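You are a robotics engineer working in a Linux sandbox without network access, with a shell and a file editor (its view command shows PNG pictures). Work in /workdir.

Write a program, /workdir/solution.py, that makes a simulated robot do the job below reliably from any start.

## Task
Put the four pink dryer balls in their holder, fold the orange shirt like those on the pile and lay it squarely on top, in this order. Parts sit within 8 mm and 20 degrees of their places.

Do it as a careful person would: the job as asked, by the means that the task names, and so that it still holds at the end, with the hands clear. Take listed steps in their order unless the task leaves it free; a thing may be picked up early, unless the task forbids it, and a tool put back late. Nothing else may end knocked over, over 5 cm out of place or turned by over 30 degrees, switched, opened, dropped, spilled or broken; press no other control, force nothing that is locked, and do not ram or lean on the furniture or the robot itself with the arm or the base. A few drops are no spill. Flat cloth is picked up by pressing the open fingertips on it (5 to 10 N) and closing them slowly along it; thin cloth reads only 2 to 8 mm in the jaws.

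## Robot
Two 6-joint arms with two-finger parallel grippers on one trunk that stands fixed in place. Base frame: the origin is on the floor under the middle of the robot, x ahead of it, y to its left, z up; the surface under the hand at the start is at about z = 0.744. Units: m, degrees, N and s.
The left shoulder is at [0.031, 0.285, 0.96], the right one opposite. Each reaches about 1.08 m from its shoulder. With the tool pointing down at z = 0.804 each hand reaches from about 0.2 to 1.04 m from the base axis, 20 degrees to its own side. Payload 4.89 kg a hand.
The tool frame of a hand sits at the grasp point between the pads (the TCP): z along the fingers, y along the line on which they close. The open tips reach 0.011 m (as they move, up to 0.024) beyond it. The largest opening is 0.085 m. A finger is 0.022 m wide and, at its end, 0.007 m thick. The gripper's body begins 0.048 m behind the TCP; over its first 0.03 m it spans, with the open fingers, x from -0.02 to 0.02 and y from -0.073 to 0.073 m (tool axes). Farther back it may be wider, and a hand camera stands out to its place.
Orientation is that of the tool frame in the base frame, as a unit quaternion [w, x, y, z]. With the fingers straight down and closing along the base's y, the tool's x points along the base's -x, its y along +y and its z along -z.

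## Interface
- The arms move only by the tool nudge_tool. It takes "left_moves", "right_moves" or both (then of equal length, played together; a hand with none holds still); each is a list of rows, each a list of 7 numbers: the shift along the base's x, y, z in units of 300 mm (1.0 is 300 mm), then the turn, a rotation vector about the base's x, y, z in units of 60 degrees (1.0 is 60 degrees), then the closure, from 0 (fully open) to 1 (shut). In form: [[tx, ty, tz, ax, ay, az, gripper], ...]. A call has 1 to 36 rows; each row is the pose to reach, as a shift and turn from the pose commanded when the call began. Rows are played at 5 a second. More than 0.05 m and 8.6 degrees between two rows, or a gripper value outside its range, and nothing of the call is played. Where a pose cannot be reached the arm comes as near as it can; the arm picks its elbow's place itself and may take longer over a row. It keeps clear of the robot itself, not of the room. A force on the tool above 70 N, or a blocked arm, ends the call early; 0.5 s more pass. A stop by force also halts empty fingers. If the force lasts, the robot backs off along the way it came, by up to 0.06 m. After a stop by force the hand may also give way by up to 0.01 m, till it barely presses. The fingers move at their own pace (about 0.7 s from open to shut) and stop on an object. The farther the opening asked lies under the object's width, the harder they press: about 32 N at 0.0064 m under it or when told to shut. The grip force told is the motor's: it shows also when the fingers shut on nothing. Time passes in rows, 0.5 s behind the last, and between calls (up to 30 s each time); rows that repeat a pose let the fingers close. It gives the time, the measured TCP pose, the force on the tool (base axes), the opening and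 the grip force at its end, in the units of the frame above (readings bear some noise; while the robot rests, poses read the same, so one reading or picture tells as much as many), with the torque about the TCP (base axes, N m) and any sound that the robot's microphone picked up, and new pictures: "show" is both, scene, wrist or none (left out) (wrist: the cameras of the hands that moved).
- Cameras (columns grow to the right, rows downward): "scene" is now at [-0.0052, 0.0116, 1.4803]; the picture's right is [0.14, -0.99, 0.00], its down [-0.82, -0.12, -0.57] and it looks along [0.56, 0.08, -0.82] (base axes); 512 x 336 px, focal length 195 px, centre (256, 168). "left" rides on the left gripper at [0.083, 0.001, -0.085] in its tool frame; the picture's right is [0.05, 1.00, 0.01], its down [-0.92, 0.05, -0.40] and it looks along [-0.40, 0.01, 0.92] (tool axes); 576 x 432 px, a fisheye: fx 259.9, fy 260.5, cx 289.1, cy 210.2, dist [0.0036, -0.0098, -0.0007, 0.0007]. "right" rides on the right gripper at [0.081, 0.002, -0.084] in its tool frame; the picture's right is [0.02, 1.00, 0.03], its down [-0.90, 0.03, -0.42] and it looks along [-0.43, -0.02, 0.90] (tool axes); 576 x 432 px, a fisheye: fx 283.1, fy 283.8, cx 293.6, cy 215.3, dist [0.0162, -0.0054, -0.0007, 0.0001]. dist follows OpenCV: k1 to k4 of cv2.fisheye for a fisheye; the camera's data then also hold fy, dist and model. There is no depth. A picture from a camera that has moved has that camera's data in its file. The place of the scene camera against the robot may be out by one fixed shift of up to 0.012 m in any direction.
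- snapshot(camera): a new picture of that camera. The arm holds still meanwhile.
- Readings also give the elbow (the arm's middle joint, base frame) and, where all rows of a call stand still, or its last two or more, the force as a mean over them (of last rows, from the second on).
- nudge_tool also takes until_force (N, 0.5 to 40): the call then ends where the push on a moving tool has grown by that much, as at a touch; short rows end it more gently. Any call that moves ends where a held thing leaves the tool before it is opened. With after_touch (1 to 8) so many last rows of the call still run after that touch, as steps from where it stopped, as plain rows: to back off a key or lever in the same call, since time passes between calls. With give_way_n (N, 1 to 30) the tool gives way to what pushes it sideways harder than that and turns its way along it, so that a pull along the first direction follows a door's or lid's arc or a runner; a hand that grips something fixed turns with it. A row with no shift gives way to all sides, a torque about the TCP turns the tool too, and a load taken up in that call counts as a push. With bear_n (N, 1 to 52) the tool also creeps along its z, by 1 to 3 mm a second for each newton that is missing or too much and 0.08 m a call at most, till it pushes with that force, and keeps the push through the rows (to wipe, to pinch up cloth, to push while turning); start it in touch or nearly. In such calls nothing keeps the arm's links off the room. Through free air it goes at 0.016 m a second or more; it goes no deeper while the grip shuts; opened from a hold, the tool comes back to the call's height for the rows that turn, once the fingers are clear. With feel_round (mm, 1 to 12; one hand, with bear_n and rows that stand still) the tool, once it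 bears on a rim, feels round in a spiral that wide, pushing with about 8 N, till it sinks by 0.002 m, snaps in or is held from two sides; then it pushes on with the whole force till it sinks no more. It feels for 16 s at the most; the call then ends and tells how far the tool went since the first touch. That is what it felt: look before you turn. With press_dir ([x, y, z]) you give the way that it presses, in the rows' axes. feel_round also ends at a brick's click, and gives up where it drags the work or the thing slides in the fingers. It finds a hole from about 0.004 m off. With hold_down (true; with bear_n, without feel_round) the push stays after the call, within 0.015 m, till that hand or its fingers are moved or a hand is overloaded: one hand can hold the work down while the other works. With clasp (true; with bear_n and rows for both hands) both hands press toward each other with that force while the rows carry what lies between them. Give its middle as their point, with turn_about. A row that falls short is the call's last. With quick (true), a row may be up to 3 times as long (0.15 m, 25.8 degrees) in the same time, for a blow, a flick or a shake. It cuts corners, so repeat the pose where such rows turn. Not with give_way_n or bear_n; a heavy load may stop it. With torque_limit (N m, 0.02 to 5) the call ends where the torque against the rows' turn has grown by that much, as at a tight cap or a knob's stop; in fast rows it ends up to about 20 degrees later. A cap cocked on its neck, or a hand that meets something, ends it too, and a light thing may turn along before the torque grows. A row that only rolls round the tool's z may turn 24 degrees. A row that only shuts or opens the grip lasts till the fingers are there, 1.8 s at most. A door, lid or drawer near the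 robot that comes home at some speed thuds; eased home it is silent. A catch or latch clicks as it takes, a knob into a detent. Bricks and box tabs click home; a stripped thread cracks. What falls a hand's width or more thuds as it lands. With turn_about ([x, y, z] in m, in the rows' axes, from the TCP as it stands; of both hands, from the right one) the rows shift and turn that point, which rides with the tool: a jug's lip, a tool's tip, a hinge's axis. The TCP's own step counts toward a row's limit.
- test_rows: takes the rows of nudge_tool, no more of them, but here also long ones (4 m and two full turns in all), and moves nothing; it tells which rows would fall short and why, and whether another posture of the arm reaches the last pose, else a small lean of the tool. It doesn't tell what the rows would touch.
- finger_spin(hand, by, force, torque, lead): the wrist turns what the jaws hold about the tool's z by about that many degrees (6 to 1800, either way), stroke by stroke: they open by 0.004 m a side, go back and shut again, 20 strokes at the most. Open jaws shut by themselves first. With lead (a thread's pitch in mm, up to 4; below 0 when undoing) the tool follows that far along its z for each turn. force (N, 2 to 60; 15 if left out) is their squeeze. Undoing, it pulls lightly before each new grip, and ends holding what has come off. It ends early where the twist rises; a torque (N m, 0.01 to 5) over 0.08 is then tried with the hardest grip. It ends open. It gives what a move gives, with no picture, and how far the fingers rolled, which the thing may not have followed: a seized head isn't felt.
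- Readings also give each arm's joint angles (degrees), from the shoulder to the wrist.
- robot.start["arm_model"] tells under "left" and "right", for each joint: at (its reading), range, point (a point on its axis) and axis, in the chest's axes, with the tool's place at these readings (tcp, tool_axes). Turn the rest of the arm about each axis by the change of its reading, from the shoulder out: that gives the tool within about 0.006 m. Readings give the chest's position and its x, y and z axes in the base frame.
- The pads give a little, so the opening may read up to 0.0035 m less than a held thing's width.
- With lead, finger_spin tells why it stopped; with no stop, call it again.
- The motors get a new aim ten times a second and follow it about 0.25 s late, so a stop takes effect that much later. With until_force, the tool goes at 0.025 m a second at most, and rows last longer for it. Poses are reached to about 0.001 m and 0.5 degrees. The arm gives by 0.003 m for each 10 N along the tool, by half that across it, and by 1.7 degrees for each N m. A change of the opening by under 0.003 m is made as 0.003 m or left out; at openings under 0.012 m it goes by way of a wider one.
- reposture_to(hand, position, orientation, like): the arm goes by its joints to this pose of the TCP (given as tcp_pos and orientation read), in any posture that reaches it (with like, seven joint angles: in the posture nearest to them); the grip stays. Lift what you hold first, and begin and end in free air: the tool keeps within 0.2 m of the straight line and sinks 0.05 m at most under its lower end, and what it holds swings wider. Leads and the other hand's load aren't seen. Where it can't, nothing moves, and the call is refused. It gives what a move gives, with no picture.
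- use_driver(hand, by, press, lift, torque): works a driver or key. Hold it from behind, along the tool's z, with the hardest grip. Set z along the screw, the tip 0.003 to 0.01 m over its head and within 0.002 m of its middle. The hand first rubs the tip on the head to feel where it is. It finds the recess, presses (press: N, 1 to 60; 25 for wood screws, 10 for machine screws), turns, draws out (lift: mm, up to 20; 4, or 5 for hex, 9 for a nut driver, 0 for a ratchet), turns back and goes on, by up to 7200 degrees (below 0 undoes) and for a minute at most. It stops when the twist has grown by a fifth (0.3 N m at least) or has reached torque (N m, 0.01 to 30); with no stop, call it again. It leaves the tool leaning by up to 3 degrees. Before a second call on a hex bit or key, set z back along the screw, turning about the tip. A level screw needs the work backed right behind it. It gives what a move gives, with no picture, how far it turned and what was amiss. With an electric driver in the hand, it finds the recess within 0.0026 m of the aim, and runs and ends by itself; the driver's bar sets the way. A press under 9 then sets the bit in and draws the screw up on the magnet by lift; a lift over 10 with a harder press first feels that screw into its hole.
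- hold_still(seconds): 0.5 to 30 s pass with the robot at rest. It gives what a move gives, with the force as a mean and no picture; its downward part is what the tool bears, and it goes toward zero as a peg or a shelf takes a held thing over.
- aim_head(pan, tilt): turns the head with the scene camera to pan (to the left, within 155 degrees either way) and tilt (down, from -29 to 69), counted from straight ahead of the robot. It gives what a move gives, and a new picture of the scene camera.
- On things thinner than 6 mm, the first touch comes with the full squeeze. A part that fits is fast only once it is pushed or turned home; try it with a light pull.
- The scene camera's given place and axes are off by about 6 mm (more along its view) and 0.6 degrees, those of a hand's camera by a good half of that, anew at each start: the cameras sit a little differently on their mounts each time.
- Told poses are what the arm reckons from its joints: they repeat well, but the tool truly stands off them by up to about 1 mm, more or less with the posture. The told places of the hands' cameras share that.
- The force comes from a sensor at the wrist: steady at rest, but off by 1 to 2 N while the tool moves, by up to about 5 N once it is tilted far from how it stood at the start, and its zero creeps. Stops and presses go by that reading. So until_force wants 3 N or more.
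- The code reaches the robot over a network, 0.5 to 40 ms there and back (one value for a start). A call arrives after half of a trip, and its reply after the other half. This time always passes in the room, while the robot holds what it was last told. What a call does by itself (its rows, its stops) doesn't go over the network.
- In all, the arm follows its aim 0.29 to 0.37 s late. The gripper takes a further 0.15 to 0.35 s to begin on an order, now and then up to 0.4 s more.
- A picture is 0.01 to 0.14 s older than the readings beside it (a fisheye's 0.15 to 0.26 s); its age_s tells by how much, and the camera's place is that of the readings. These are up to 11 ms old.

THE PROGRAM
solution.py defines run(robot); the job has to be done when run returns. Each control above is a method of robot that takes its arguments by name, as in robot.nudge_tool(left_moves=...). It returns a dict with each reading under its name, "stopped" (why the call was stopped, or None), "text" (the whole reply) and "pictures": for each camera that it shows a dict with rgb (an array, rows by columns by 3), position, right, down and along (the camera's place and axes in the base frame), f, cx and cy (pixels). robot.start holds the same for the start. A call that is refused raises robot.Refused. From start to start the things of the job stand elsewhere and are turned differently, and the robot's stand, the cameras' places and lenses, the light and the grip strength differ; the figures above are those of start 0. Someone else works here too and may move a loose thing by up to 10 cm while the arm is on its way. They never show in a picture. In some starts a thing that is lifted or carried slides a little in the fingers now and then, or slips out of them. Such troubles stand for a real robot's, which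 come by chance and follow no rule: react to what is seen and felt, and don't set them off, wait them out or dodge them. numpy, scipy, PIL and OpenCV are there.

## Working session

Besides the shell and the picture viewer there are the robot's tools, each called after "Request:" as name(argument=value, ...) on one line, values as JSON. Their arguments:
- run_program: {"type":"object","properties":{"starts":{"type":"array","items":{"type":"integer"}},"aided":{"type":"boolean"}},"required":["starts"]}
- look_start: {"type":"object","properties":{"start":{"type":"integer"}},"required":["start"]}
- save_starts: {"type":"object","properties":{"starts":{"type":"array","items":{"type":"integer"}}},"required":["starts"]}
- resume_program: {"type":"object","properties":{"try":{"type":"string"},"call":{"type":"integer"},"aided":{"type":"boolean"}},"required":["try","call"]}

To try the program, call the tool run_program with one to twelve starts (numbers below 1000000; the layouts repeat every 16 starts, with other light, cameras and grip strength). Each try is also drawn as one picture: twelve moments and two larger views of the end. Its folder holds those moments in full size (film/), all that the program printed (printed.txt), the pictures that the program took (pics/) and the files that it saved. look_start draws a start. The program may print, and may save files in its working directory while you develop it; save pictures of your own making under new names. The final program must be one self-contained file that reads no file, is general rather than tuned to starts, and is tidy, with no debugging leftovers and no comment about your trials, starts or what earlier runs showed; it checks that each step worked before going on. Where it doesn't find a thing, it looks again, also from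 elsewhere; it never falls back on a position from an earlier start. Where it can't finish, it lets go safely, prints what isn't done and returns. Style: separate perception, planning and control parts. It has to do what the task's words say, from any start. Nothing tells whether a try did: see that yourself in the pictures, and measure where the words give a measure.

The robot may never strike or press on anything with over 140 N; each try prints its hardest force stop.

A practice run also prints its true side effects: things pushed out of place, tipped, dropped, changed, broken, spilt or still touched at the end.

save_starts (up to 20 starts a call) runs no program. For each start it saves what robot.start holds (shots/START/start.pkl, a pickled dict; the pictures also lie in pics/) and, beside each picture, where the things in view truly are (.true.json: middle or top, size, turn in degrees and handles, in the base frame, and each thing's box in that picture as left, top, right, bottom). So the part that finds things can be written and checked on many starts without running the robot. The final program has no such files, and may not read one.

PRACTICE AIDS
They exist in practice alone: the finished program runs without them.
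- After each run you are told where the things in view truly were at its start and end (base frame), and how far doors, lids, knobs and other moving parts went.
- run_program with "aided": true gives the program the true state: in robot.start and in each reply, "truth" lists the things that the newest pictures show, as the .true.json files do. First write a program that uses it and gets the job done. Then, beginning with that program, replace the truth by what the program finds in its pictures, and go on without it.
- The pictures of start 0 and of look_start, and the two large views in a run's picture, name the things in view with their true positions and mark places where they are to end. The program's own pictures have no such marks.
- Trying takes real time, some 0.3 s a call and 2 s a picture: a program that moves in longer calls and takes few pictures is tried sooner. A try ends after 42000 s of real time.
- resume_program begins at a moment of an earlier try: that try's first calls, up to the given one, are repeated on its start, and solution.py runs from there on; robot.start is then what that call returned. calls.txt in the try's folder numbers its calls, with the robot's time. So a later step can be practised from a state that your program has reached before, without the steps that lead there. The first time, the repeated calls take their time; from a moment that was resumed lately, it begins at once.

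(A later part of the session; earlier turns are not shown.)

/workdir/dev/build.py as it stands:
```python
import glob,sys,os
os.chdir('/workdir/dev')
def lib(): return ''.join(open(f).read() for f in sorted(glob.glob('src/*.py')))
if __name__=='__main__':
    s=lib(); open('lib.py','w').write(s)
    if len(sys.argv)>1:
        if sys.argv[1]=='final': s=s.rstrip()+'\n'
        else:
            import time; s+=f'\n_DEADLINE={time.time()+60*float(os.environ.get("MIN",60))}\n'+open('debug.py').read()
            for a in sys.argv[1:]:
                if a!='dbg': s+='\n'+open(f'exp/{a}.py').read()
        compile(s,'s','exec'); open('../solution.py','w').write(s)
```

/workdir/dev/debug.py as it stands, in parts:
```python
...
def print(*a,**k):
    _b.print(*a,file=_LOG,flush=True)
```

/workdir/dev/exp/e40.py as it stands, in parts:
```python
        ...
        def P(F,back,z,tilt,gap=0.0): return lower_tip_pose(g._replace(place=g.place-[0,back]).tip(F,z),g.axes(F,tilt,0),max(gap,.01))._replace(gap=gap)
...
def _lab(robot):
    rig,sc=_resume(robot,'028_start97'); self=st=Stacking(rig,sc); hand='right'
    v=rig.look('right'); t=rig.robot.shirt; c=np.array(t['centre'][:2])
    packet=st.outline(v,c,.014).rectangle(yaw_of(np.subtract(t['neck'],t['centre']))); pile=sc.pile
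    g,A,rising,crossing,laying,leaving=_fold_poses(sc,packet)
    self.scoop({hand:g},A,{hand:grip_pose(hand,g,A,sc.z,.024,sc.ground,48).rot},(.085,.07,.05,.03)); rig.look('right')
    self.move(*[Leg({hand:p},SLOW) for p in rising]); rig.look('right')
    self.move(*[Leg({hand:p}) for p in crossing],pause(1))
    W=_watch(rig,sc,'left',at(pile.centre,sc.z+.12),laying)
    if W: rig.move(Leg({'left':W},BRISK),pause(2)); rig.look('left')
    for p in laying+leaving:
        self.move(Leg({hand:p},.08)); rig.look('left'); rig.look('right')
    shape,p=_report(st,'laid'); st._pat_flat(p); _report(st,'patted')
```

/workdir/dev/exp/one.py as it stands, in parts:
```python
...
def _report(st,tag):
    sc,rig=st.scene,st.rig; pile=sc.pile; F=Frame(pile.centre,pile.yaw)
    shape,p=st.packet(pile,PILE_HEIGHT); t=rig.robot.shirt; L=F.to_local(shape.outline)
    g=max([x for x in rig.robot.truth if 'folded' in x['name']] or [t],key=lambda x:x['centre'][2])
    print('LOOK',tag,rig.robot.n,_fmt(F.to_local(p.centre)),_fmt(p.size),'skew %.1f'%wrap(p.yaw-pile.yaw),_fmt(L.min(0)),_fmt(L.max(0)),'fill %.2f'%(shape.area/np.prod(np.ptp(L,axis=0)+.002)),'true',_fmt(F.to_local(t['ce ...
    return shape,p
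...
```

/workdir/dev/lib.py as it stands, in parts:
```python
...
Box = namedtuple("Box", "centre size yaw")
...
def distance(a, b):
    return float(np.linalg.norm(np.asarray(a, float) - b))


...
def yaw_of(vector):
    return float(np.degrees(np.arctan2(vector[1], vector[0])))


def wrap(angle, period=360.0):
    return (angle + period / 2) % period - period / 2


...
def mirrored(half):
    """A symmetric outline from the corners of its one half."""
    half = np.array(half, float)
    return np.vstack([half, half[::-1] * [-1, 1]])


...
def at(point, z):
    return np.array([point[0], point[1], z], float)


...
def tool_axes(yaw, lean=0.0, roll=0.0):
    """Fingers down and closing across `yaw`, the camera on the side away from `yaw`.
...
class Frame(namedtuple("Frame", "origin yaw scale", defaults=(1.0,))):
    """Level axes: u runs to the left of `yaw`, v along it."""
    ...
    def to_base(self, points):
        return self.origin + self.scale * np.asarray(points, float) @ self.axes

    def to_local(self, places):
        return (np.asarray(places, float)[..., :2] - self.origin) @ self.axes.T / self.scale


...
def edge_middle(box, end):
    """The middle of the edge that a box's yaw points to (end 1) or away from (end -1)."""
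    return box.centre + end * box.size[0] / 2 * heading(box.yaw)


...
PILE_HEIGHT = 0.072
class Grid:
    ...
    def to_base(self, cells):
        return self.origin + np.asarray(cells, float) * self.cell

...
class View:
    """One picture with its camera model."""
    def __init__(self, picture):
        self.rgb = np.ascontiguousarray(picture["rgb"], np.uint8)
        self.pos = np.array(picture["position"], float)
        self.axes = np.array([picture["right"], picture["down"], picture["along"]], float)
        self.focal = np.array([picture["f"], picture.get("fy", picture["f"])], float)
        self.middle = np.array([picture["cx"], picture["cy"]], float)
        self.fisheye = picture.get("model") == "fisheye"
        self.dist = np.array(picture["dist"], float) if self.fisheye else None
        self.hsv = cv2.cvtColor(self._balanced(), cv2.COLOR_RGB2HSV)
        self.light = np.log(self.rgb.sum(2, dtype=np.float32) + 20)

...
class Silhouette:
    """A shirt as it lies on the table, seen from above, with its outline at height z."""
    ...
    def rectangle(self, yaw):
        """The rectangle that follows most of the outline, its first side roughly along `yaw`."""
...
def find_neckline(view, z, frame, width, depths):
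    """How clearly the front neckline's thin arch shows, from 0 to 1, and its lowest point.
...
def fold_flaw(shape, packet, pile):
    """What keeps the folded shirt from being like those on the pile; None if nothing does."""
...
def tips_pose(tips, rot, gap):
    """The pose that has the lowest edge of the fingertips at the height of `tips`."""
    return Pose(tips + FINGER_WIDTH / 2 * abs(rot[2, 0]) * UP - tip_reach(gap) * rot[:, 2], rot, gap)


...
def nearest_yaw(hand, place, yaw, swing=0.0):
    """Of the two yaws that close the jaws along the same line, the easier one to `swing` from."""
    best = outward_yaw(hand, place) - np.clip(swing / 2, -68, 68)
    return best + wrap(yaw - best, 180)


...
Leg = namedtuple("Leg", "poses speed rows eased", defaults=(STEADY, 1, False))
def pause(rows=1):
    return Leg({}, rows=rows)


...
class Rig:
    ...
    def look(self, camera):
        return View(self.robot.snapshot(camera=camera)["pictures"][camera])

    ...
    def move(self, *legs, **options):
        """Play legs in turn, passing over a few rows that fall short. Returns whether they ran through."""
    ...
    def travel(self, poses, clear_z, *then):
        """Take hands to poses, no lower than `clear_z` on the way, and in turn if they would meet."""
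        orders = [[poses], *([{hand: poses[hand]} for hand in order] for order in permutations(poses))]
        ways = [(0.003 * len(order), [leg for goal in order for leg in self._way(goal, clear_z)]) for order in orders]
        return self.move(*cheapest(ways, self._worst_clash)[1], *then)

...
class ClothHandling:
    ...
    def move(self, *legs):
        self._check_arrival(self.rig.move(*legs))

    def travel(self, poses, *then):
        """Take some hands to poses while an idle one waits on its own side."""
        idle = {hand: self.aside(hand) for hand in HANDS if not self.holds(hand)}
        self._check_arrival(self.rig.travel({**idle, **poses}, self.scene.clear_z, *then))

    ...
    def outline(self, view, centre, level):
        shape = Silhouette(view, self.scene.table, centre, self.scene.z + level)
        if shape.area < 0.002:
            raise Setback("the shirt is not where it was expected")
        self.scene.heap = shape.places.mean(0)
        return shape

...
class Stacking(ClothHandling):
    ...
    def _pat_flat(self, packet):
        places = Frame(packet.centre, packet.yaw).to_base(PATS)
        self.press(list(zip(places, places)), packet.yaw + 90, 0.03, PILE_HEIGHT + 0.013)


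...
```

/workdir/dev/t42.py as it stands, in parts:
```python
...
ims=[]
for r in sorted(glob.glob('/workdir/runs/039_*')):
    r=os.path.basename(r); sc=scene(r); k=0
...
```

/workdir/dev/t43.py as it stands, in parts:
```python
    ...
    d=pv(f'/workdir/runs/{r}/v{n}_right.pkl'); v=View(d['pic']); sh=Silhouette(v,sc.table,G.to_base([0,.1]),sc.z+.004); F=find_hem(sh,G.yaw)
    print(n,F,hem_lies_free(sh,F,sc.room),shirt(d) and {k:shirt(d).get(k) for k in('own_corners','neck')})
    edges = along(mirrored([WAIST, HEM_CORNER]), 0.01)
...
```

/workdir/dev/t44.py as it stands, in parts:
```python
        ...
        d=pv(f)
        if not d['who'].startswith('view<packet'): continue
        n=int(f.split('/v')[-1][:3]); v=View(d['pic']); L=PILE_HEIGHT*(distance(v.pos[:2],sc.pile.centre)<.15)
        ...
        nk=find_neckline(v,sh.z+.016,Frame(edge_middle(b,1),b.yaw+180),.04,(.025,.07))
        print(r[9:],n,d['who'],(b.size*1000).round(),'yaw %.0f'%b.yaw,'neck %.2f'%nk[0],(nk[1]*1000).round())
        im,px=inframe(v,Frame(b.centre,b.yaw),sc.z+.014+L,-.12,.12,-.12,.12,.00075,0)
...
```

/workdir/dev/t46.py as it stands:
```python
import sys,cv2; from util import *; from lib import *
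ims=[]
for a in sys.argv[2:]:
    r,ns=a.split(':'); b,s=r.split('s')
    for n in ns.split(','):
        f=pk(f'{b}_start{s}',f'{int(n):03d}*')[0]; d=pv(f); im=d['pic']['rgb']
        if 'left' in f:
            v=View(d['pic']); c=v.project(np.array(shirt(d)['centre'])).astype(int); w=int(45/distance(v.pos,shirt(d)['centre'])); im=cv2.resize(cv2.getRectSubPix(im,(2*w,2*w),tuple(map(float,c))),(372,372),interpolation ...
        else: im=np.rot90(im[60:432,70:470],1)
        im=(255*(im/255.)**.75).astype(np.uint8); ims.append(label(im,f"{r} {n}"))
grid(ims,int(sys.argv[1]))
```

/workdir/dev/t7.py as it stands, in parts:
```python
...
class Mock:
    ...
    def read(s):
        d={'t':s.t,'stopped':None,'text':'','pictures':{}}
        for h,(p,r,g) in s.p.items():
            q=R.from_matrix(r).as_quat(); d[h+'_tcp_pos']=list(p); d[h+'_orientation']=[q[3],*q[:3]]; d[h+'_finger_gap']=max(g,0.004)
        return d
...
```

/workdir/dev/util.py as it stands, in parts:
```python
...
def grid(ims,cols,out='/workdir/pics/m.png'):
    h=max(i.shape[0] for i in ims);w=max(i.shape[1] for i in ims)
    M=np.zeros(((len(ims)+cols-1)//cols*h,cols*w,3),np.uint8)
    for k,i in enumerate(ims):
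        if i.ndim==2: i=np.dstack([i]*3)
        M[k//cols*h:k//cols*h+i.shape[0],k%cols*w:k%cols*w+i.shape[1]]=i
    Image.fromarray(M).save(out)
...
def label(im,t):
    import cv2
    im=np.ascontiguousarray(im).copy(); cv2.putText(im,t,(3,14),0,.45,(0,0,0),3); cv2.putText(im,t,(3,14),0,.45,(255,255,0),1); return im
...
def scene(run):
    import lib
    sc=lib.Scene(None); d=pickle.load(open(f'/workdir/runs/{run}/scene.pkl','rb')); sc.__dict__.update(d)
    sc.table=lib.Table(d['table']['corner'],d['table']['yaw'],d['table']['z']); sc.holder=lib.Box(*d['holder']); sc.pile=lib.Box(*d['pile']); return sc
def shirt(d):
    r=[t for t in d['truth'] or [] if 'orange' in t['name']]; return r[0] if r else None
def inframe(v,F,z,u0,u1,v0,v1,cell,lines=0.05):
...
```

```bash
cd /workdir/dev; python3 t46.py 5 040s113:1,7,9,16,22,13,15,18,21,24,27,30,33,28,31,34,36
```

```text
(no output)
```

View /workdir/pics/m.png

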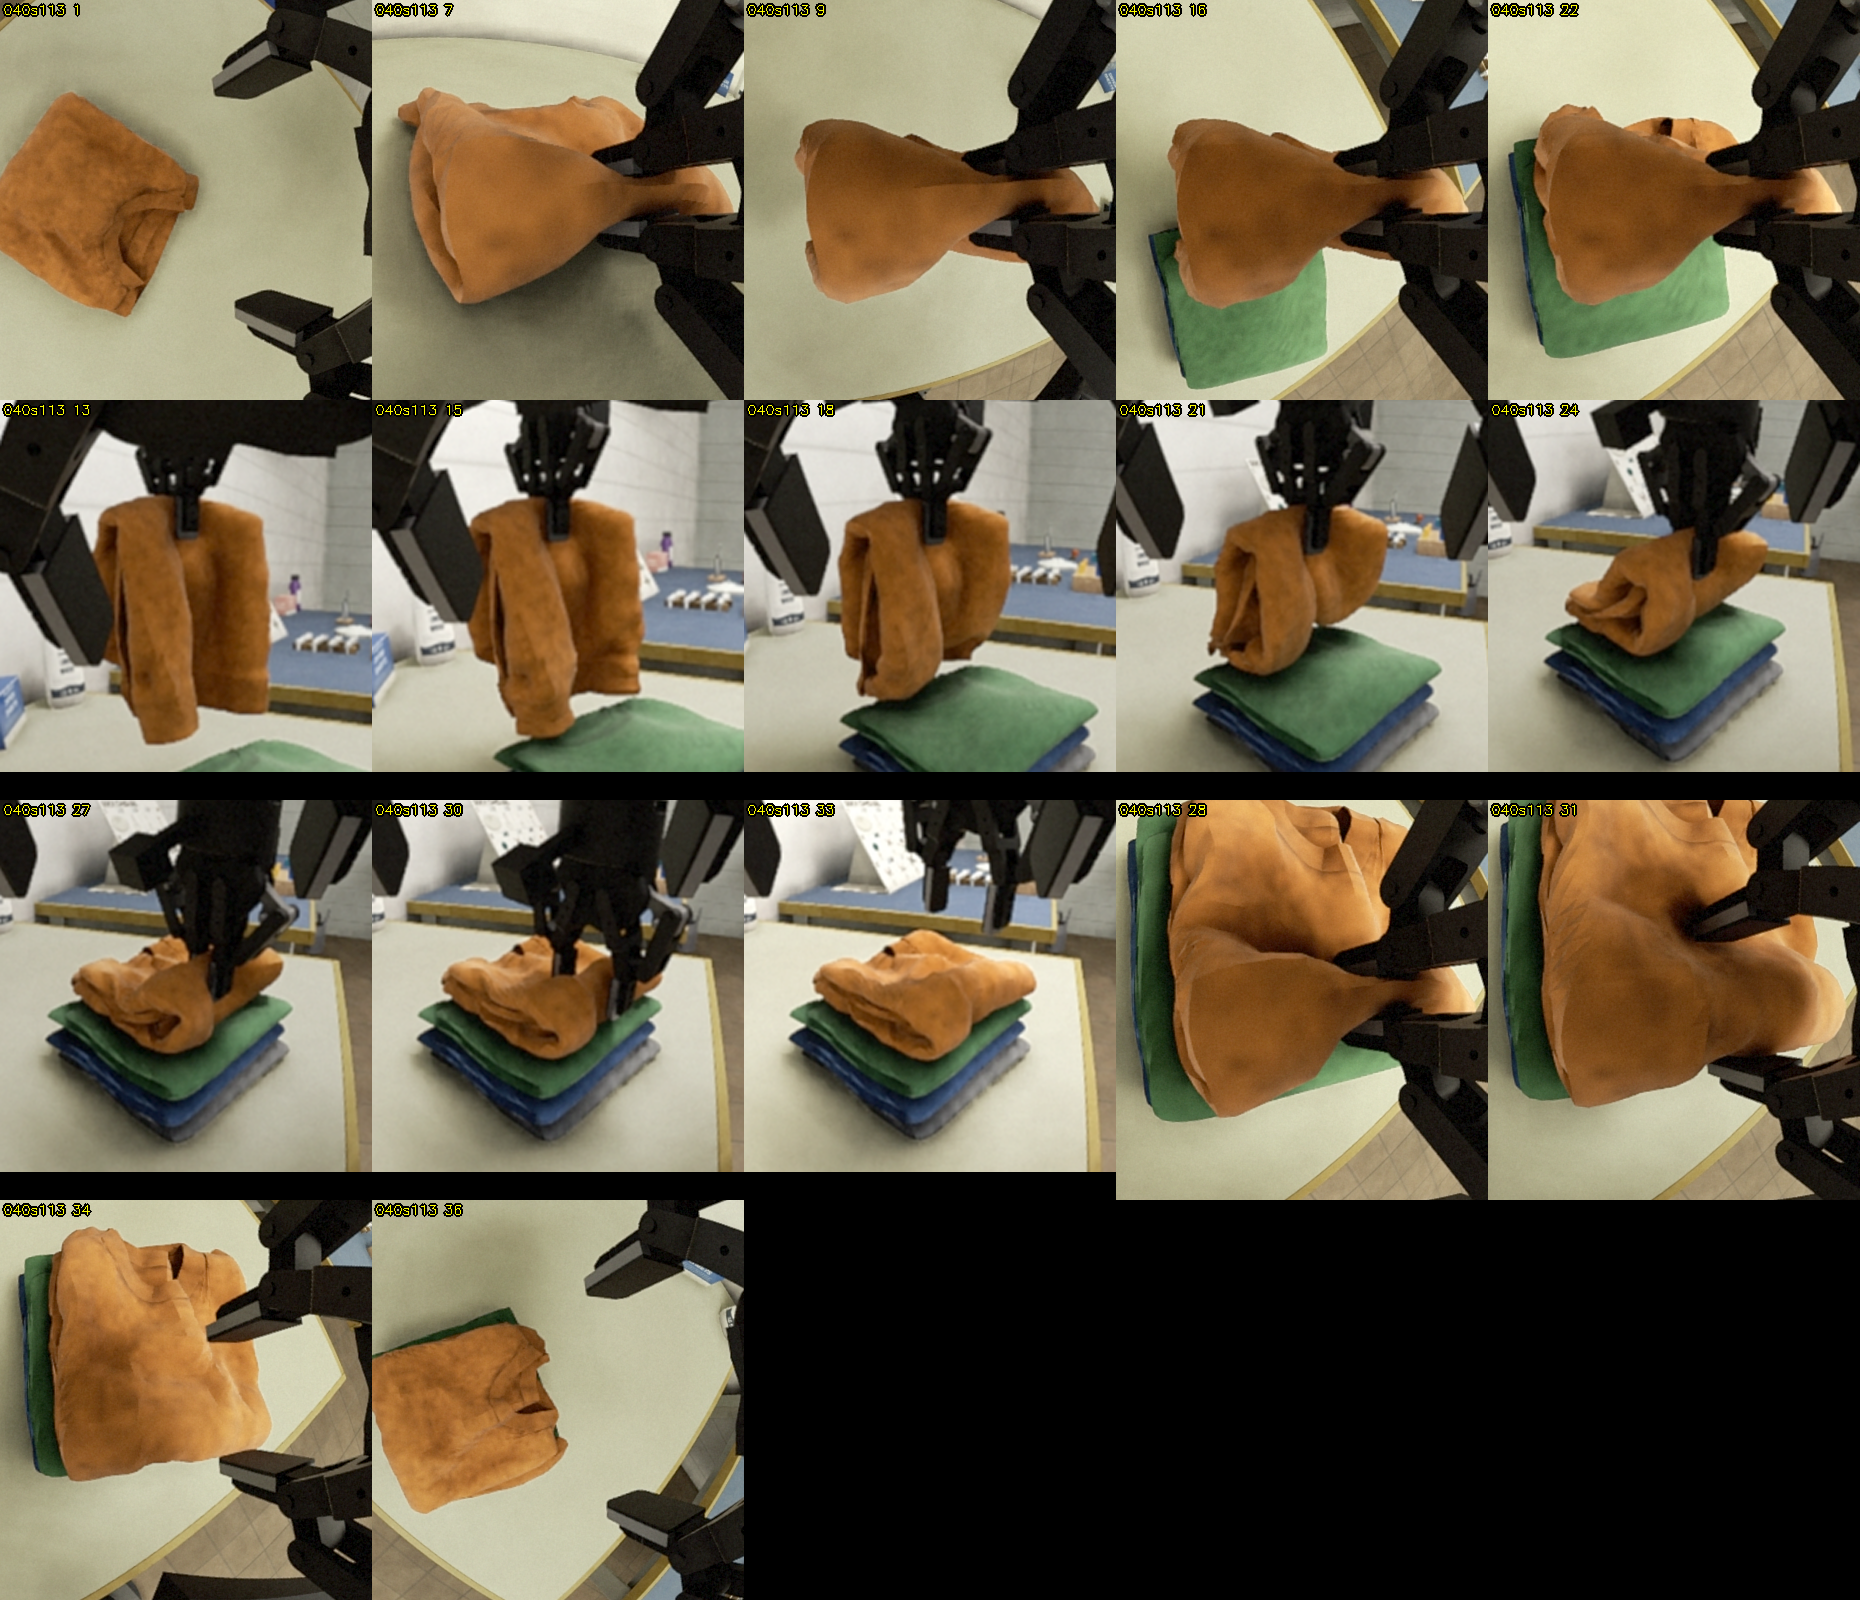

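```bash
cd /workdir/dev; cat > t48.py <<'E'
import sys,cv2; from util import *; from lib import *
ims=[]
for a in sys.argv[2:]:
    r,ns=a.split(':'); b,s=r.split('s'); run=f'{b}_start{s}'; sc=scene(run); F=Frame(np.array([.274,-.743]),-62.1)
    fs=[f for f in pk(run) if pv(f)['who'].startswith('view<packet') and distance(pv(f)['pic']['position'][:2],F.origin)<.15] if ns=='' else [pk(run,f'{int(n):03d}*')[0] for n in ns.split(',')]
    for f in fs:
        d=pv(f); v=View(d['pic']); n=int(f.split('/v')[-1][:3]); sh=Silhouette(v,sc.table,F.origin,sc.z+.014+PILE_HEIGHT); bx=sh.rectangle(F.yaw)
        nk=find_neckline(v,sh.z+.016,Frame(edge_middle(bx,1),bx.yaw+180),.04,(.025,.07)); t=shirt(d)
        print(r,n,'size',(bx.size*1000).round(),'off',(F.to_local(bx.centre)*1000).round(),'skew %.0f'%wrap(bx.yaw-F.yaw),'fill %.2f'%(sh.area/np.prod(np.add(cv2.minAreaRect(sh.outline.astype(np.float32))[1],.002))),'neck %.2f'%nk[0],(nk[1]*1000).round(),t and 'top %.0f'%(1000*(t['top_z']-sc.z-.071)),fold_flaw(sh,bx,Box(F.origin,np.array([.171,.167]),F.yaw)))
        im,px=inframe(v,F,sc.z+.088,-.125,.125,-.125,.125,.0005,0); cv2.polylines(im,[px(mirrored([(.085,.087),(.085,-.087)]))],True,(0,0,255),1); ims.append(label(im,f"{r} {n}"))
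grid(ims,int(sys.argv[1]))
E
python3 t48.py 3 040s113: 037s113:
```

```text
040s113 36 size [172. 158.] off [-7. -7.] skew -4 fill 0.88 neck 0.84 [-9. 62.] top 44 None
037s113 35 size [154. 166.] off [1. 2.] skew -4 fill 0.85 neck 0.94 [-10.  49.] top 52 the folded shirt is not square
037s113 37 size [154. 166.] off [1. 2.] skew -4 fill 0.85 neck 0.92 [-11.  48.] top 52 the folded shirt is not square
037s113 42 size [155. 163.] off [4. 1.] skew -2 fill 0.88 neck 0.90 [-8. 50.] top 37 None
```

View /workdir/pics/m.png

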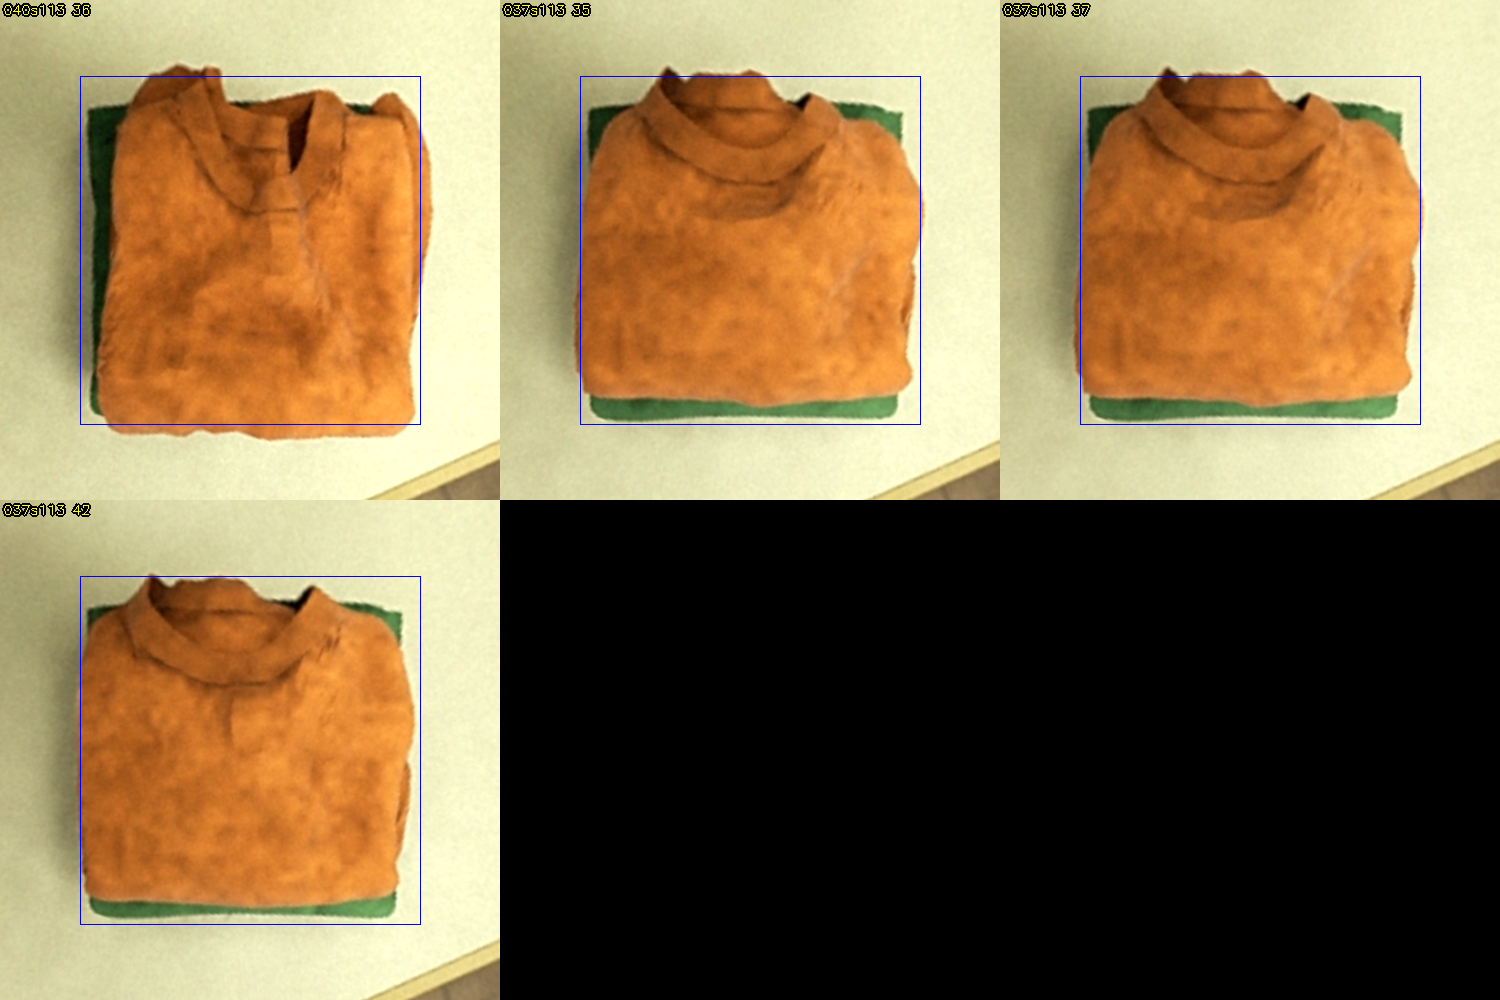

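```bash
cd /workdir/dev; python3 - <<'E'
s=open('exp/e40.py').read()
a=s.index("    W=_watch")
s=s[:a]+'''    self.move(*[Leg({hand:p},.08) for p in laying]); self.move(Leg({hand:leaving[0]},.03),pause(1),Leg({hand:leaving[1]},.12))
    shape,p=_report(st,'laid'); F=Frame(p.centre,p.yaw); z=sc.z+PILE_HEIGHT
    rot=tool_axes(nearest_yaw(hand,F.origin,F.yaw)); P=lambda v,h,g:{hand:tips_pose(at(F.to_base([0,v]),z+h),rot,g)}
    for v in (.035,-.005,.045):
        st.travel(P(v,.06,.045),Leg(P(v,.008,.045),.08),pause(1),Leg(P(v,.008,.085),rows=3)); rig.look('right'); st.move(Leg(P(v,.06,.085),.12)); shape,p=_report(st,f'spread {v}')
    st._pat_flat(p); _report(st,'patted')
'''
open('exp/e41.py','w').write(s)
E
MIN=90 python3 build.py pre lab full one e41 labrun
```

```text
(no output)
```

Request:
resume_program(try="032_start113", call=155, aided=true)

```text
start 113: the program ran to its end; ended at 426 s after 35 calls; force stops 0; side effects: none; picture: runs/041_start113/film.png
truly, at the start (base frame, m): ball holder middle [0.713, -0.719, 0.749], turned 107.0 degrees; dryer ball middle [0.573, -0.56, 0.761], turned -115.0 degrees; dryer ball middle [0.373, -0.556, 0.761], turned 138.0 degrees; dryer ball middle [0.481, -0.599, 0.761], turned -22.0 degrees; dryer ball middle [0.409, -0.36, 0.761], turned -51.0 degrees; orange toddler shirt middle [0.709, -0.17, 0.76], its own corners (two of the hem, then the upper outer ends) [[0.644, -0.11, 0.738], [0.707, -0.07, 0.739], [0.787, -0.132, 0.739], [0.717, -0.237, 0.738]], the middle of its top edge [0.796, -0.181, 0.752], 20% lying open; folded toddler shirt middle [0.274, -0.743, 0.796]; folded toddler shirt middle [0.28, -0.741, 0.772]; folded toddler shirt middle [0.271, -0.739, 0.748]
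truly, at the end (base frame, m): ball holder middle [0.713, -0.719, 0.749], turned 107.0 degrees; dryer ball middle [0.753, -0.735, 0.765], turned -120.0 degrees; dryer ball middle [0.695, -0.758, 0.765], turned -177.0 degrees; dryer ball middle [0.736, -0.686, 0.765], turned -13.0 degrees; dryer ball middle [0.68, -0.702, 0.765], turned -66.0 degrees; orange toddler shirt middle [0.267, -0.724, 0.816], its own corners (two of the hem, then the upper outer ends) [[0.27, -0.68, 0.808], [0.37, -0.793, 0.805], [0.263, -0.765, 0.809], [0.29, -0.761, 0.814]], the middle of its top edge [0.303, -0.808, 0.815], 21% lying open; folded toddler shirt middle [0.273, -0.742, 0.792]; folded toddler shirt middle [0.279, -0.74, 0.77]; folded toddler shirt middle [0.271, -0.738, 0.747]
```

```bash
cd /workdir/dev; cut -c1-200 /workdir/runs/041_start113/log.txt | tail -32; python3 t48.py 3 041s113:
```

```text
[4] scoop<_lab<run rows=2 dt=5.9 t=361.2 real=103 r:[0.661,-0.21,0.774] F[0.2,0.7,0.7] g50.3 
[5] scoop<_lab<run rows=2 dt=1.9 t=363.1 real=139 r:[0.666,-0.212,0.769] F[-0.1,0.3,2.5] g27.9 
[6] scoop<_lab<run rows=1 dt=2.5 t=365.6 real=192 r:[0.666,-0.213,0.77] F[0.9,-0.7,4.1] g12.7 
[8] _lab<run<<module> rows=18 dt=4.3 t=369.9 real=292 r:[0.784,-0.292,1.023] F[0.5,0.6,-1.1] g12.0 
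[10] _lab<run<<module> rows=36 dt=8.0 t=377.9 real=644 r:[0.328,-0.827,1.023] F[0.6,0.5,-1.0] g12.0 
[11] _lab<run<<module> rows=4 dt=1.5 t=379.4 real=751 r:[0.322,-0.835,1.022] F[0.1,0.6,-0.1] g12.0 
[12] _lab<run<<module> rows=18 dt=4.4 t=383.8 real=926 r:[0.251,-0.702,0.846] F[0.6,-0.3,2.0] g12.0 
[13] _lab<run<<module> rows=6 dt=1.9 t=385.7 real=962 r:[0.246,-0.693,0.912] F[0.8,0.7,0.0] g50.0 
[14] view<packet<_report rows=8q dt=2.3 t=388.0 real=970 l:[0.42,0.579,1.036] F[0.6,-0.7,-0.2] g84.7 r:[0.283,-0.792,1.005] F[0.0,0.5,-0.3] g85.1 
   > rectangle ((0.265,-0.739),(0.172,0.159),-65.380)
LOOK laid 15 (-0.005,-0.002) (0.172,0.159) skew -3.2 (-0.090,-0.091) (0.078,0.095) fill 0.85 true (0.003,-0.013) top 0.043 pile (0.001,0.004) [[-76.0, -87.0], [68.0, -85.0], [56.0, 98.0], [-79.0, 75.0
[16] _lab<run<<module> rows=10q dt=2.8 t=390.8 real=996 l:[0.42,0.58,1.036] F[0.4,-0.7,-0.2] g84.7 r:[0.279,-0.772,0.827] F[-0.1,0.0,1.6] g85.1 
[18] _lab<run<<module> rows=3 dt=1.4 t=392.2 real=1014 r:[0.28,-0.772,0.879] F[-0.4,0.6,-0.4] g85.1 
[19] view<packet<_report rows=4q dt=1.5 t=393.7 real=1015 l:[0.42,0.58,1.036] F[0.0,0.0,-0.1] g84.7 r:[0.283,-0.792,1.005] F[0.3,0.5,-0.4] g85.1 
   > rectangle ((0.266,-0.738),(0.172,0.163),-64.139)
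LOOK spread 0.035 20 (-0.003,-0.003) (0.172,0.163) skew -2.0 (-0.091,-0.092) (0.080,0.095) fill 0.85 true (0.004,-0.014) top 0.043 pile (0.001,0.004) [[-75.0, -87.0], [68.0, -87.0], [64.0, 97.0], [-81
[21] _lab<run<<module> rows=10q dt=2.9 t=396.6 real=1041 l:[0.42,0.58,1.036] F[-0.1,-0.3,-0.1] g84.7 r:[0.263,-0.736,0.828] F[0.7,0.4,1.6] g85.1 
[23] _lab<run<<module> rows=3 dt=1.3 t=397.9 real=1061 r:[0.263,-0.735,0.879] F[0.3,0.4,0.2] g85.1 
[24] view<packet<_report rows=5q dt=1.7 t=399.6 real=1065 l:[0.42,0.58,1.036] F[0.2,-0.4,-0.1] g84.7 r:[0.283,-0.792,1.005] F[0.0,0.7,-0.3] g85.1 
   > rectangle ((0.267,-0.738),(0.172,0.163),-64.505)
LOOK spread -0.005 25 (-0.003,-0.002) (0.172,0.163) skew -2.4 (-0.091,-0.091) (0.081,0.095) fill 0.86 true (0.004,-0.014) top 0.042 pile (0.001,0.004) [[-75.0, -87.0], [68.0, -87.0], [64.0, 97.0], [-7
[26] _lab<run<<module> rows=10q dt=2.9 t=402.5 real=1086 l:[0.42,0.58,1.036] F[0.5,-0.1,0.2] g84.7 r:[0.284,-0.78,0.827] F[-0.4,-0.1,1.1] g85.1 
[28] _lab<run<<module> rows=3 dt=1.3 t=403.8 real=1104 r:[0.283,-0.78,0.879] F[0.5,0.8,-0.2] g85.1 
[29] view<packet<_report rows=4q dt=1.5 t=405.3 real=1105 l:[0.42,0.58,1.036] F[0.6,-0.3,-0.2] g84.7 r:[0.283,-0.792,1.005] F[-0.2,0.6,-0.6] g85.1 
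   > rectangle ((0.267,-0.738),(0.172,0.164),-64.004)
LOOK spread 0.045 30 (-0.002,-0.003) (0.172,0.164) skew -1.9 (-0.091,-0.091) (0.082,0.094) fill 0.86 true (0.004,-0.014) top 0.042 pile (0.001,0.004) [[-75.0, -87.0], [68.0, -87.0], [65.0, 96.0], [-82
[31] press<_pat_flat<_lab rows=36q dt=8.1 t=413.4 real=1166 l:[0.42,0.58,1.036] F[0.7,0.1,0.1] g84.7 r:[0.265,-0.692,0.893] F[0.3,0.9,-0.3] g30.4 
[32] press<_pat_flat<_lab rows=36 dt=7.9 t=421.3 real=1220 l:[0.42,0.58,1.036] F[0.0,-0.3,-0.7] g84.7 r:[0.261,-0.725,0.858] F[0.3,0.5,0.4] g30.4 
[33] press<_pat_flat<_lab rows=6 dt=1.9 t=423.2 real=1240 l:[0.42,0.58,1.036] F[-0.2,-0.2,-0.9] g84.7 r:[0.26,-0.725,0.893] F[0.3,0.2,-0.1] g30.4 
[34] view<packet<_report rows=8q dt=2.3 t=425.5 real=1241 l:[0.42,0.58,1.036] F[0.1,-0.1,-0.5] g84.7 r:[0.283,-0.792,1.005] F[0.0,0.8,0.3] g85.1 
   > rectangle ((0.267,-0.737),(0.175,0.164),-64.224)
LOOK patted 35 (-0.002,-0.004) (0.175,0.164) skew -2.1 (-0.091,-0.092) (0.082,0.094) fill 0.86 true (0.004,-0.015) top 0.035 pile (0.001,0.004) [[-75.0, -90.0], [71.0, -88.0], [65.0, 96.0], [-82.0, 74
041s113 15 size [172. 160.] off [-6. -8.] skew -3 fill 0.86 neck 0.83 [-6. 64.] top 43 None
041s113 20 size [172. 163.] off [-5. -8.] skew -2 fill 0.85 neck 0.91 [-3. 62.] top 43 None
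041s113 25 size [172. 164.] off [-4. -7.] skew -2 fill 0.86 neck 0.91 [-9. 64.] top 42 None
041s113 30 size [172. 164.] off [-4. -8.] skew -2 fill 0.86 neck 0.96 [-13.  62.] top 42 None
041s113 35 size [175. 164.] off [-3. -9.] skew -2 fill 0.87 neck 0.98 [-3. 62.] top 35 None
```

View /workdir/pics/m.png

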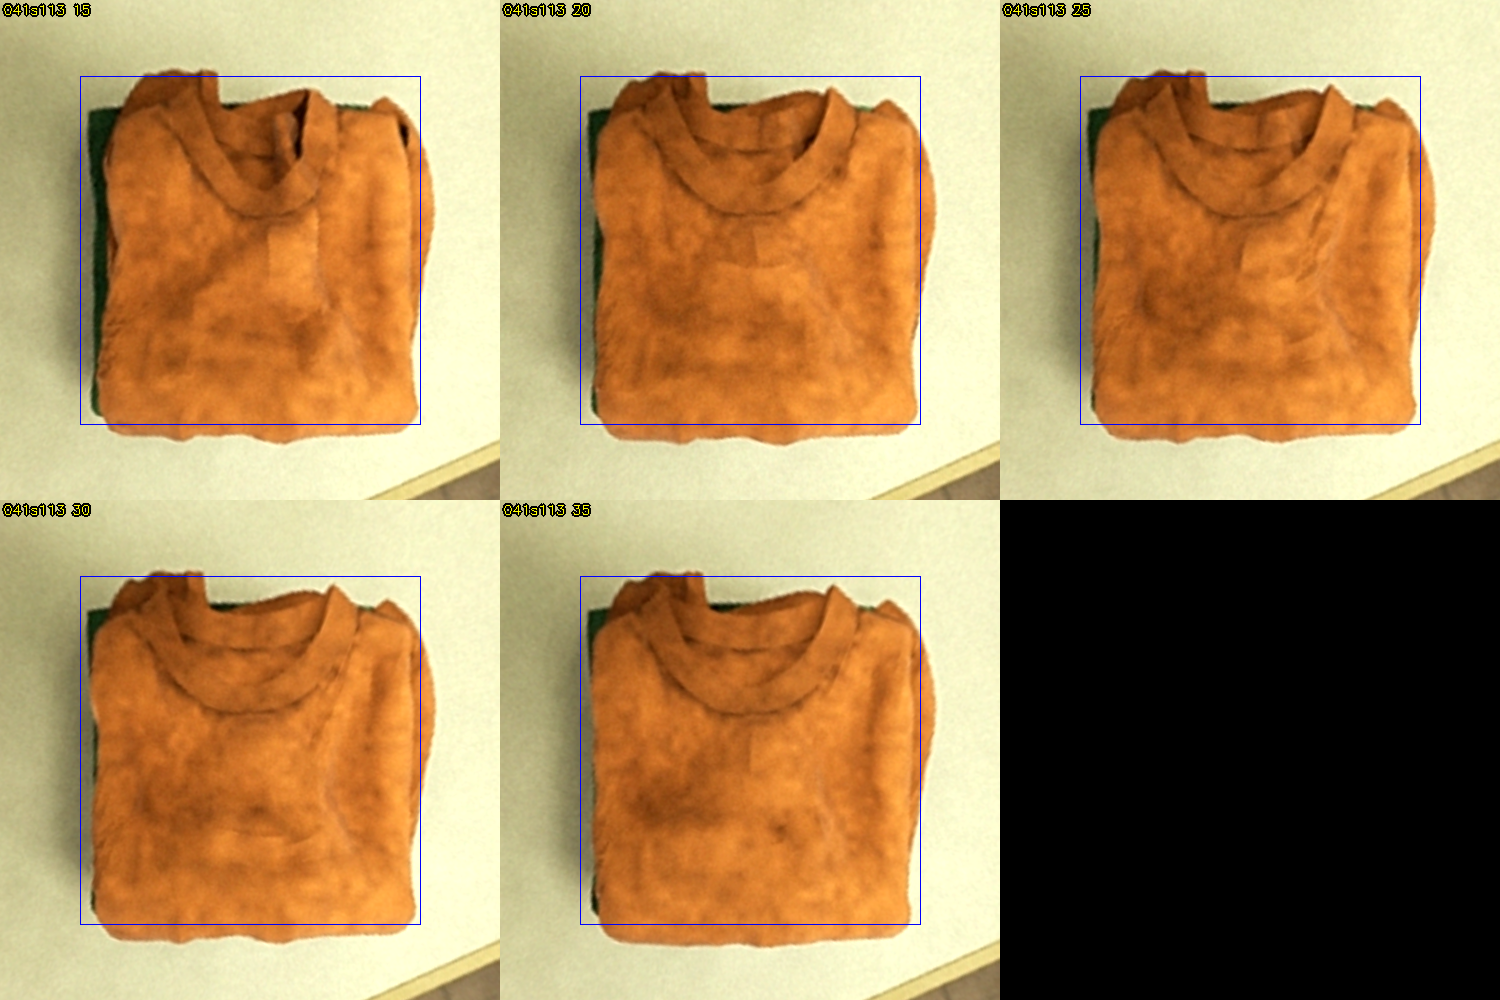

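```bash
cd /workdir/dev; cat > t49.py <<'E'
import sys,cv2,glob,os; from util import *; from lib import *
for r in sorted(glob.glob('/workdir/runs/039_*'))+['040_start113']+sorted(glob.glob('/workdir/runs/028_*')):
    r=os.path.basename(r); sc=scene(r)
    for f in pk(r):
        d=pv(f)
        if not (d['who'].startswith('view<packet') or f.endswith('001_right.pkl')): continue
        t=shirt(d)
        if not t: continue
        v=View(d['pic']); L=PILE_HEIGHT*(distance(v.pos[:2],sc.pile.centre)<.15)
        sh=Silhouette(v,sc.table,v.pos[:2],sc.z+.014+L); b=sh.rectangle(yaw_of(np.subtract(t['neck'],t['centre']))); F=Frame(b.centre,b.yaw)
        print(r,f[-13:-4],(F.to_local(np.array(t['own_corners']))*1000).round().astype(int).tolist())
for f in pk('040_start113'):
    t=shirt(pv(f))
    if t: print(f[-13:],t['own_corners'][:2],t['neck'],t['top_z'])
E
python3 t49.py
```

```text
039_start161 139_right [[23, -54], [-42, -11], [-5, 17], [37, 32]]
039_start161 153_right [[21, -55], [-48, -17], [-10, 13], [33, 31]]
039_start193 143_right [[8, -71], [-41, -2], [16, 11], [39, 0]]
039_start193 157_right [[11, -71], [-50, -7], [9, 8], [32, -7]]
039_start209 142_right [[7, -58], [-36, 24], [2, 7], [35, -4]]
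039_start209 156_right [[8, -53], [-46, 25], [0, 14], [29, 5]]
039_start225 145_right [[24, -28], [-48, 11], [0, 25], [57, 24]]
039_start225 159_right [[24, -29], [-48, 6], [0, 23], [58, 28]]
039_start241 145_right [[15, -29], [-34, 34], [13, 15], [1, 10]]
039_start241 159_right [[12, -24], [-38, 28], [8, 15], [8, -1]]
039_start257 137_right [[28, -61], [-39, 11], [6, 13], [37, -6]]
039_start257 151_right [[25, -56], [-52, 9], [-3, 8], [32, 1]]
039_start273 142_right [[26, -67], [-17, 14], [-32, 3], [17, 14]]
039_start273 156_right [[28, -59], [-13, 20], [-31, 4], [20, 20]]
039_start289 143_right [[17, -67], [-54, -35], [-5, 20], [75, 22]]
039_start289 157_right [[13, -66], [-60, -32], [-13, 20], [73, 23]]
039_start305 142_right [[5, -39], [-35, 9], [-9, 11], [40, 4]]
039_start305 156_right [[1, -37], [-50, 7], [-18, 12], [31, 5]]
039_start321 142_right [[-4, -53], [-31, 41], [-4, 23], [38, 6]]
039_start321 156_right [[0, -53], [-36, 43], [-3, 22], [37, 9]]
039_start337 135_right [[46, -28], [13, 9], [-31, 33], [20, 15]]
039_start337 149_right [[45, -22], [12, 13], [-33, 29], [16, 15]]
039_start337 175_right [[45, -11], [13, 19], [-27, 24], [16, 15]]
040_start113 001_right [[28, -45], [-28, 29], [-23, 20], [12, 27]]
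040_start113 036_right [[29, -53], [63, 93], [-13, 21], [9, 30]]
028_start80 v139_left [[21, 40], [-49, -5], [-37, 28], [10, 34]]
028_start80 154_right [[38, 43], [-37, -5], [-18, 28], [21, 33]]
028_start80 157_right [[31, 45], [-40, -6], [-22, 28], [21, 36]]
028_start80 162_right [[32, 46], [-39, -5], [-23, 30], [20, 37]]
028_start82 v137_left [[34, 27], [-55, -15], [-23, 6], [20, 20]]
028_start82 151_right [[30, 22], [-58, -16], [-26, 4], [21, 16]]
028_start82 156_right [[31, 23], [-57, -16], [-25, 5], [22, 15]]
028_start85 v147_left [[34, 23], [-24, 30], [-17, 4], [29, 3]]
028_start85 161_right [[15, 27], [-42, 28], [-31, 4], [12, 10]]
028_start85 164_right [[18, 26], [-40, 29], [-30, 5], [14, 9]]
028_start85 169_right [[18, 27], [-40, 30], [-30, 7], [14, 11]]
028_start86 v147_left [[39, 19], [-45, 25], [-43, 16], [30, 8]]
028_start86 161_right [[34, 17], [-42, 30], [-30, 15], [38, 16]]
028_start86 166_right [[35, 12], [-42, 33], [-32, 14], [39, 11]]
028_start87 v143_left [[35, 34], [-40, -5], [-28, 24], [16, -2]]
028_start87 157_right [[32, 37], [-44, -10], [-33, 20], [12, -9]]
028_start87 162_right [[32, 36], [-45, -10], [-33, 21], [12, -9]]
028_start89 v147_left [[29, 50], [-53, -3], [-46, 28], [5, 28]]
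028_start89 161_right [[33, 51], [-54, 4], [-45, 36], [5, 32]]
028_start89 166_right [[29, 54], [-56, 3], [-49, 35], [3, 32]]
028_start90 v137_left [[31, 12], [-35, -2], [-16, 11], [23, 12]]
028_start90 151_right [[37, 15], [-47, 2], [-26, 11], [20, 16]]
028_start90 154_right [[40, 14], [-46, 2], [-25, 13], [21, 17]]
028_start90 159_right [[38, 14], [-47, 4], [-24, 14], [21, 17]]
028_start91 v142_left [[51, 6], [-37, -30], [-19, 19], [22, 2]]
028_start91 156_right [[55, 8], [-36, -32], [-15, 15], [23, 1]]
028_start91 161_right [[54, 9], [-37, -34], [-16, 14], [19, 0]]
028_start92 v165_left [[8, 11], [57, -53], [-54, 16], [41, 30]]
028_start92 179_right [[19, 7], [63, -58], [-42, 24], [50, 37]]
028_start92 182_right [[16, 7], [62, -56], [-43, 24], [49, 39]]
028_start92 185_right [[15, 6], [62, -57], [-43, 24], [49, 38]]
028_start92 188_right [[15, 6], [62, -57], [-43, 24], [49, 39]]
028_start92 193_right [[15, 7], [62, -58], [-42, 24], [49, 39]]
028_start94 v148_left [[-2, 66], [-68, -23], [-40, 7], [20, 8]]
028_start97 139_right [[51, -59], [-36, -3], [-22, 20], [2, -4]]
028_start97 153_right [[52, -59], [-35, -8], [-25, 17], [3, -2]]
028_start97 165_right [[48, -56], [-37, 4], [-25, 22], [3, 2]]
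028_start97 168_right [[49, -59], [-36, 2], [-24, 20], [4, 0]]
028_start97 171_right [[49, -59], [-36, 1], [-24, 19], [4, 0]]
028_start97 174_right [[49, -59], [-37, 1], [-24, 18], [5, 0]]
028_start97 179_right [[48, -64], [-36, 1], [-23, 18], [5, -5]]
001_right.pkl [[0.689, -0.195, 0.747], [0.72, -0.282, 0.747]] [0.771, -0.282, 0.743] 0.789
007_right.pkl [[0.698, -0.199, 0.744], [0.723, -0.288, 0.748]] [0.768, -0.284, 0.742] 0.788
009_right.pkl [[0.788, -0.262, 0.981], [0.807, -0.241, 0.851]] [0.815, -0.316, 0.889] 1.037
v013_left.pkl [[0.338, -0.81, 0.981], [0.367, -0.807, 0.849]] [0.341, -0.876, 0.891] 1.037
v015_left.pkl [[0.338, -0.809, 0.941], [0.366, -0.805, 0.809]] [0.34, -0.874, 0.849] 0.997
016_right.pkl [[0.338, -0.809, 0.941], [0.366, -0.805, 0.809]] [0.34, -0.874, 0.849] 0.997
v018_left.pkl [[0.315, -0.766, 0.921], [0.364, -0.8, 0.798]] [0.317, -0.835, 0.831] 0.977
019_right.pkl [[0.315, -0.766, 0.921], [0.364, -0.8, 0.798]] [0.317, -0.835, 0.831] 0.977
v021_left.pkl [[0.297, -0.734, 0.886], [0.369, -0.8, 0.797]] [0.299, -0.815, 0.818] 0.944
022_right.pkl [[0.297, -0.734, 0.886], [0.369, -0.8, 0.797]] [0.299, -0.815, 0.818] 0.944
v024_left.pkl [[0.277, -0.696, 0.841], [0.363, -0.8, 0.801]] [0.29, -0.811, 0.822] 0.899
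025_right.pkl [[0.277, -0.696, 0.841], [0.363, -0.8, 0.801]] [0.29, -0.811, 0.822] 0.899
v027_left.pkl [[0.271, -0.681, 0.811], [0.358, -0.8, 0.805]] [0.282, -0.81, 0.823] 0.861
028_right.pkl [[0.271, -0.681, 0.811], [0.358, -0.8, 0.805]] [0.282, -0.81, 0.823] 0.861
v030_left.pkl [[0.272, -0.681, 0.809], [0.36, -0.801, 0.804]] [0.287, -0.812, 0.824] 0.85
031_right.pkl [[0.272, -0.681, 0.809], [0.36, -0.801, 0.804]] [0.287, -0.812, 0.824] 0.85
v033_left.pkl [[0.271, -0.68, 0.81], [0.36, -0.801, 0.804]] [0.288, -0.811, 0.824] 0.851
034_right.pkl [[0.271, -0.68, 0.81], [0.36, -0.801, 0.804]] [0.288, -0.811, 0.824] 0.851
036_right.pkl [[0.271, -0.68, 0.81], [0.36, -0.801, 0.804]] [0.288, -0.811, 0.824] 0.851
```

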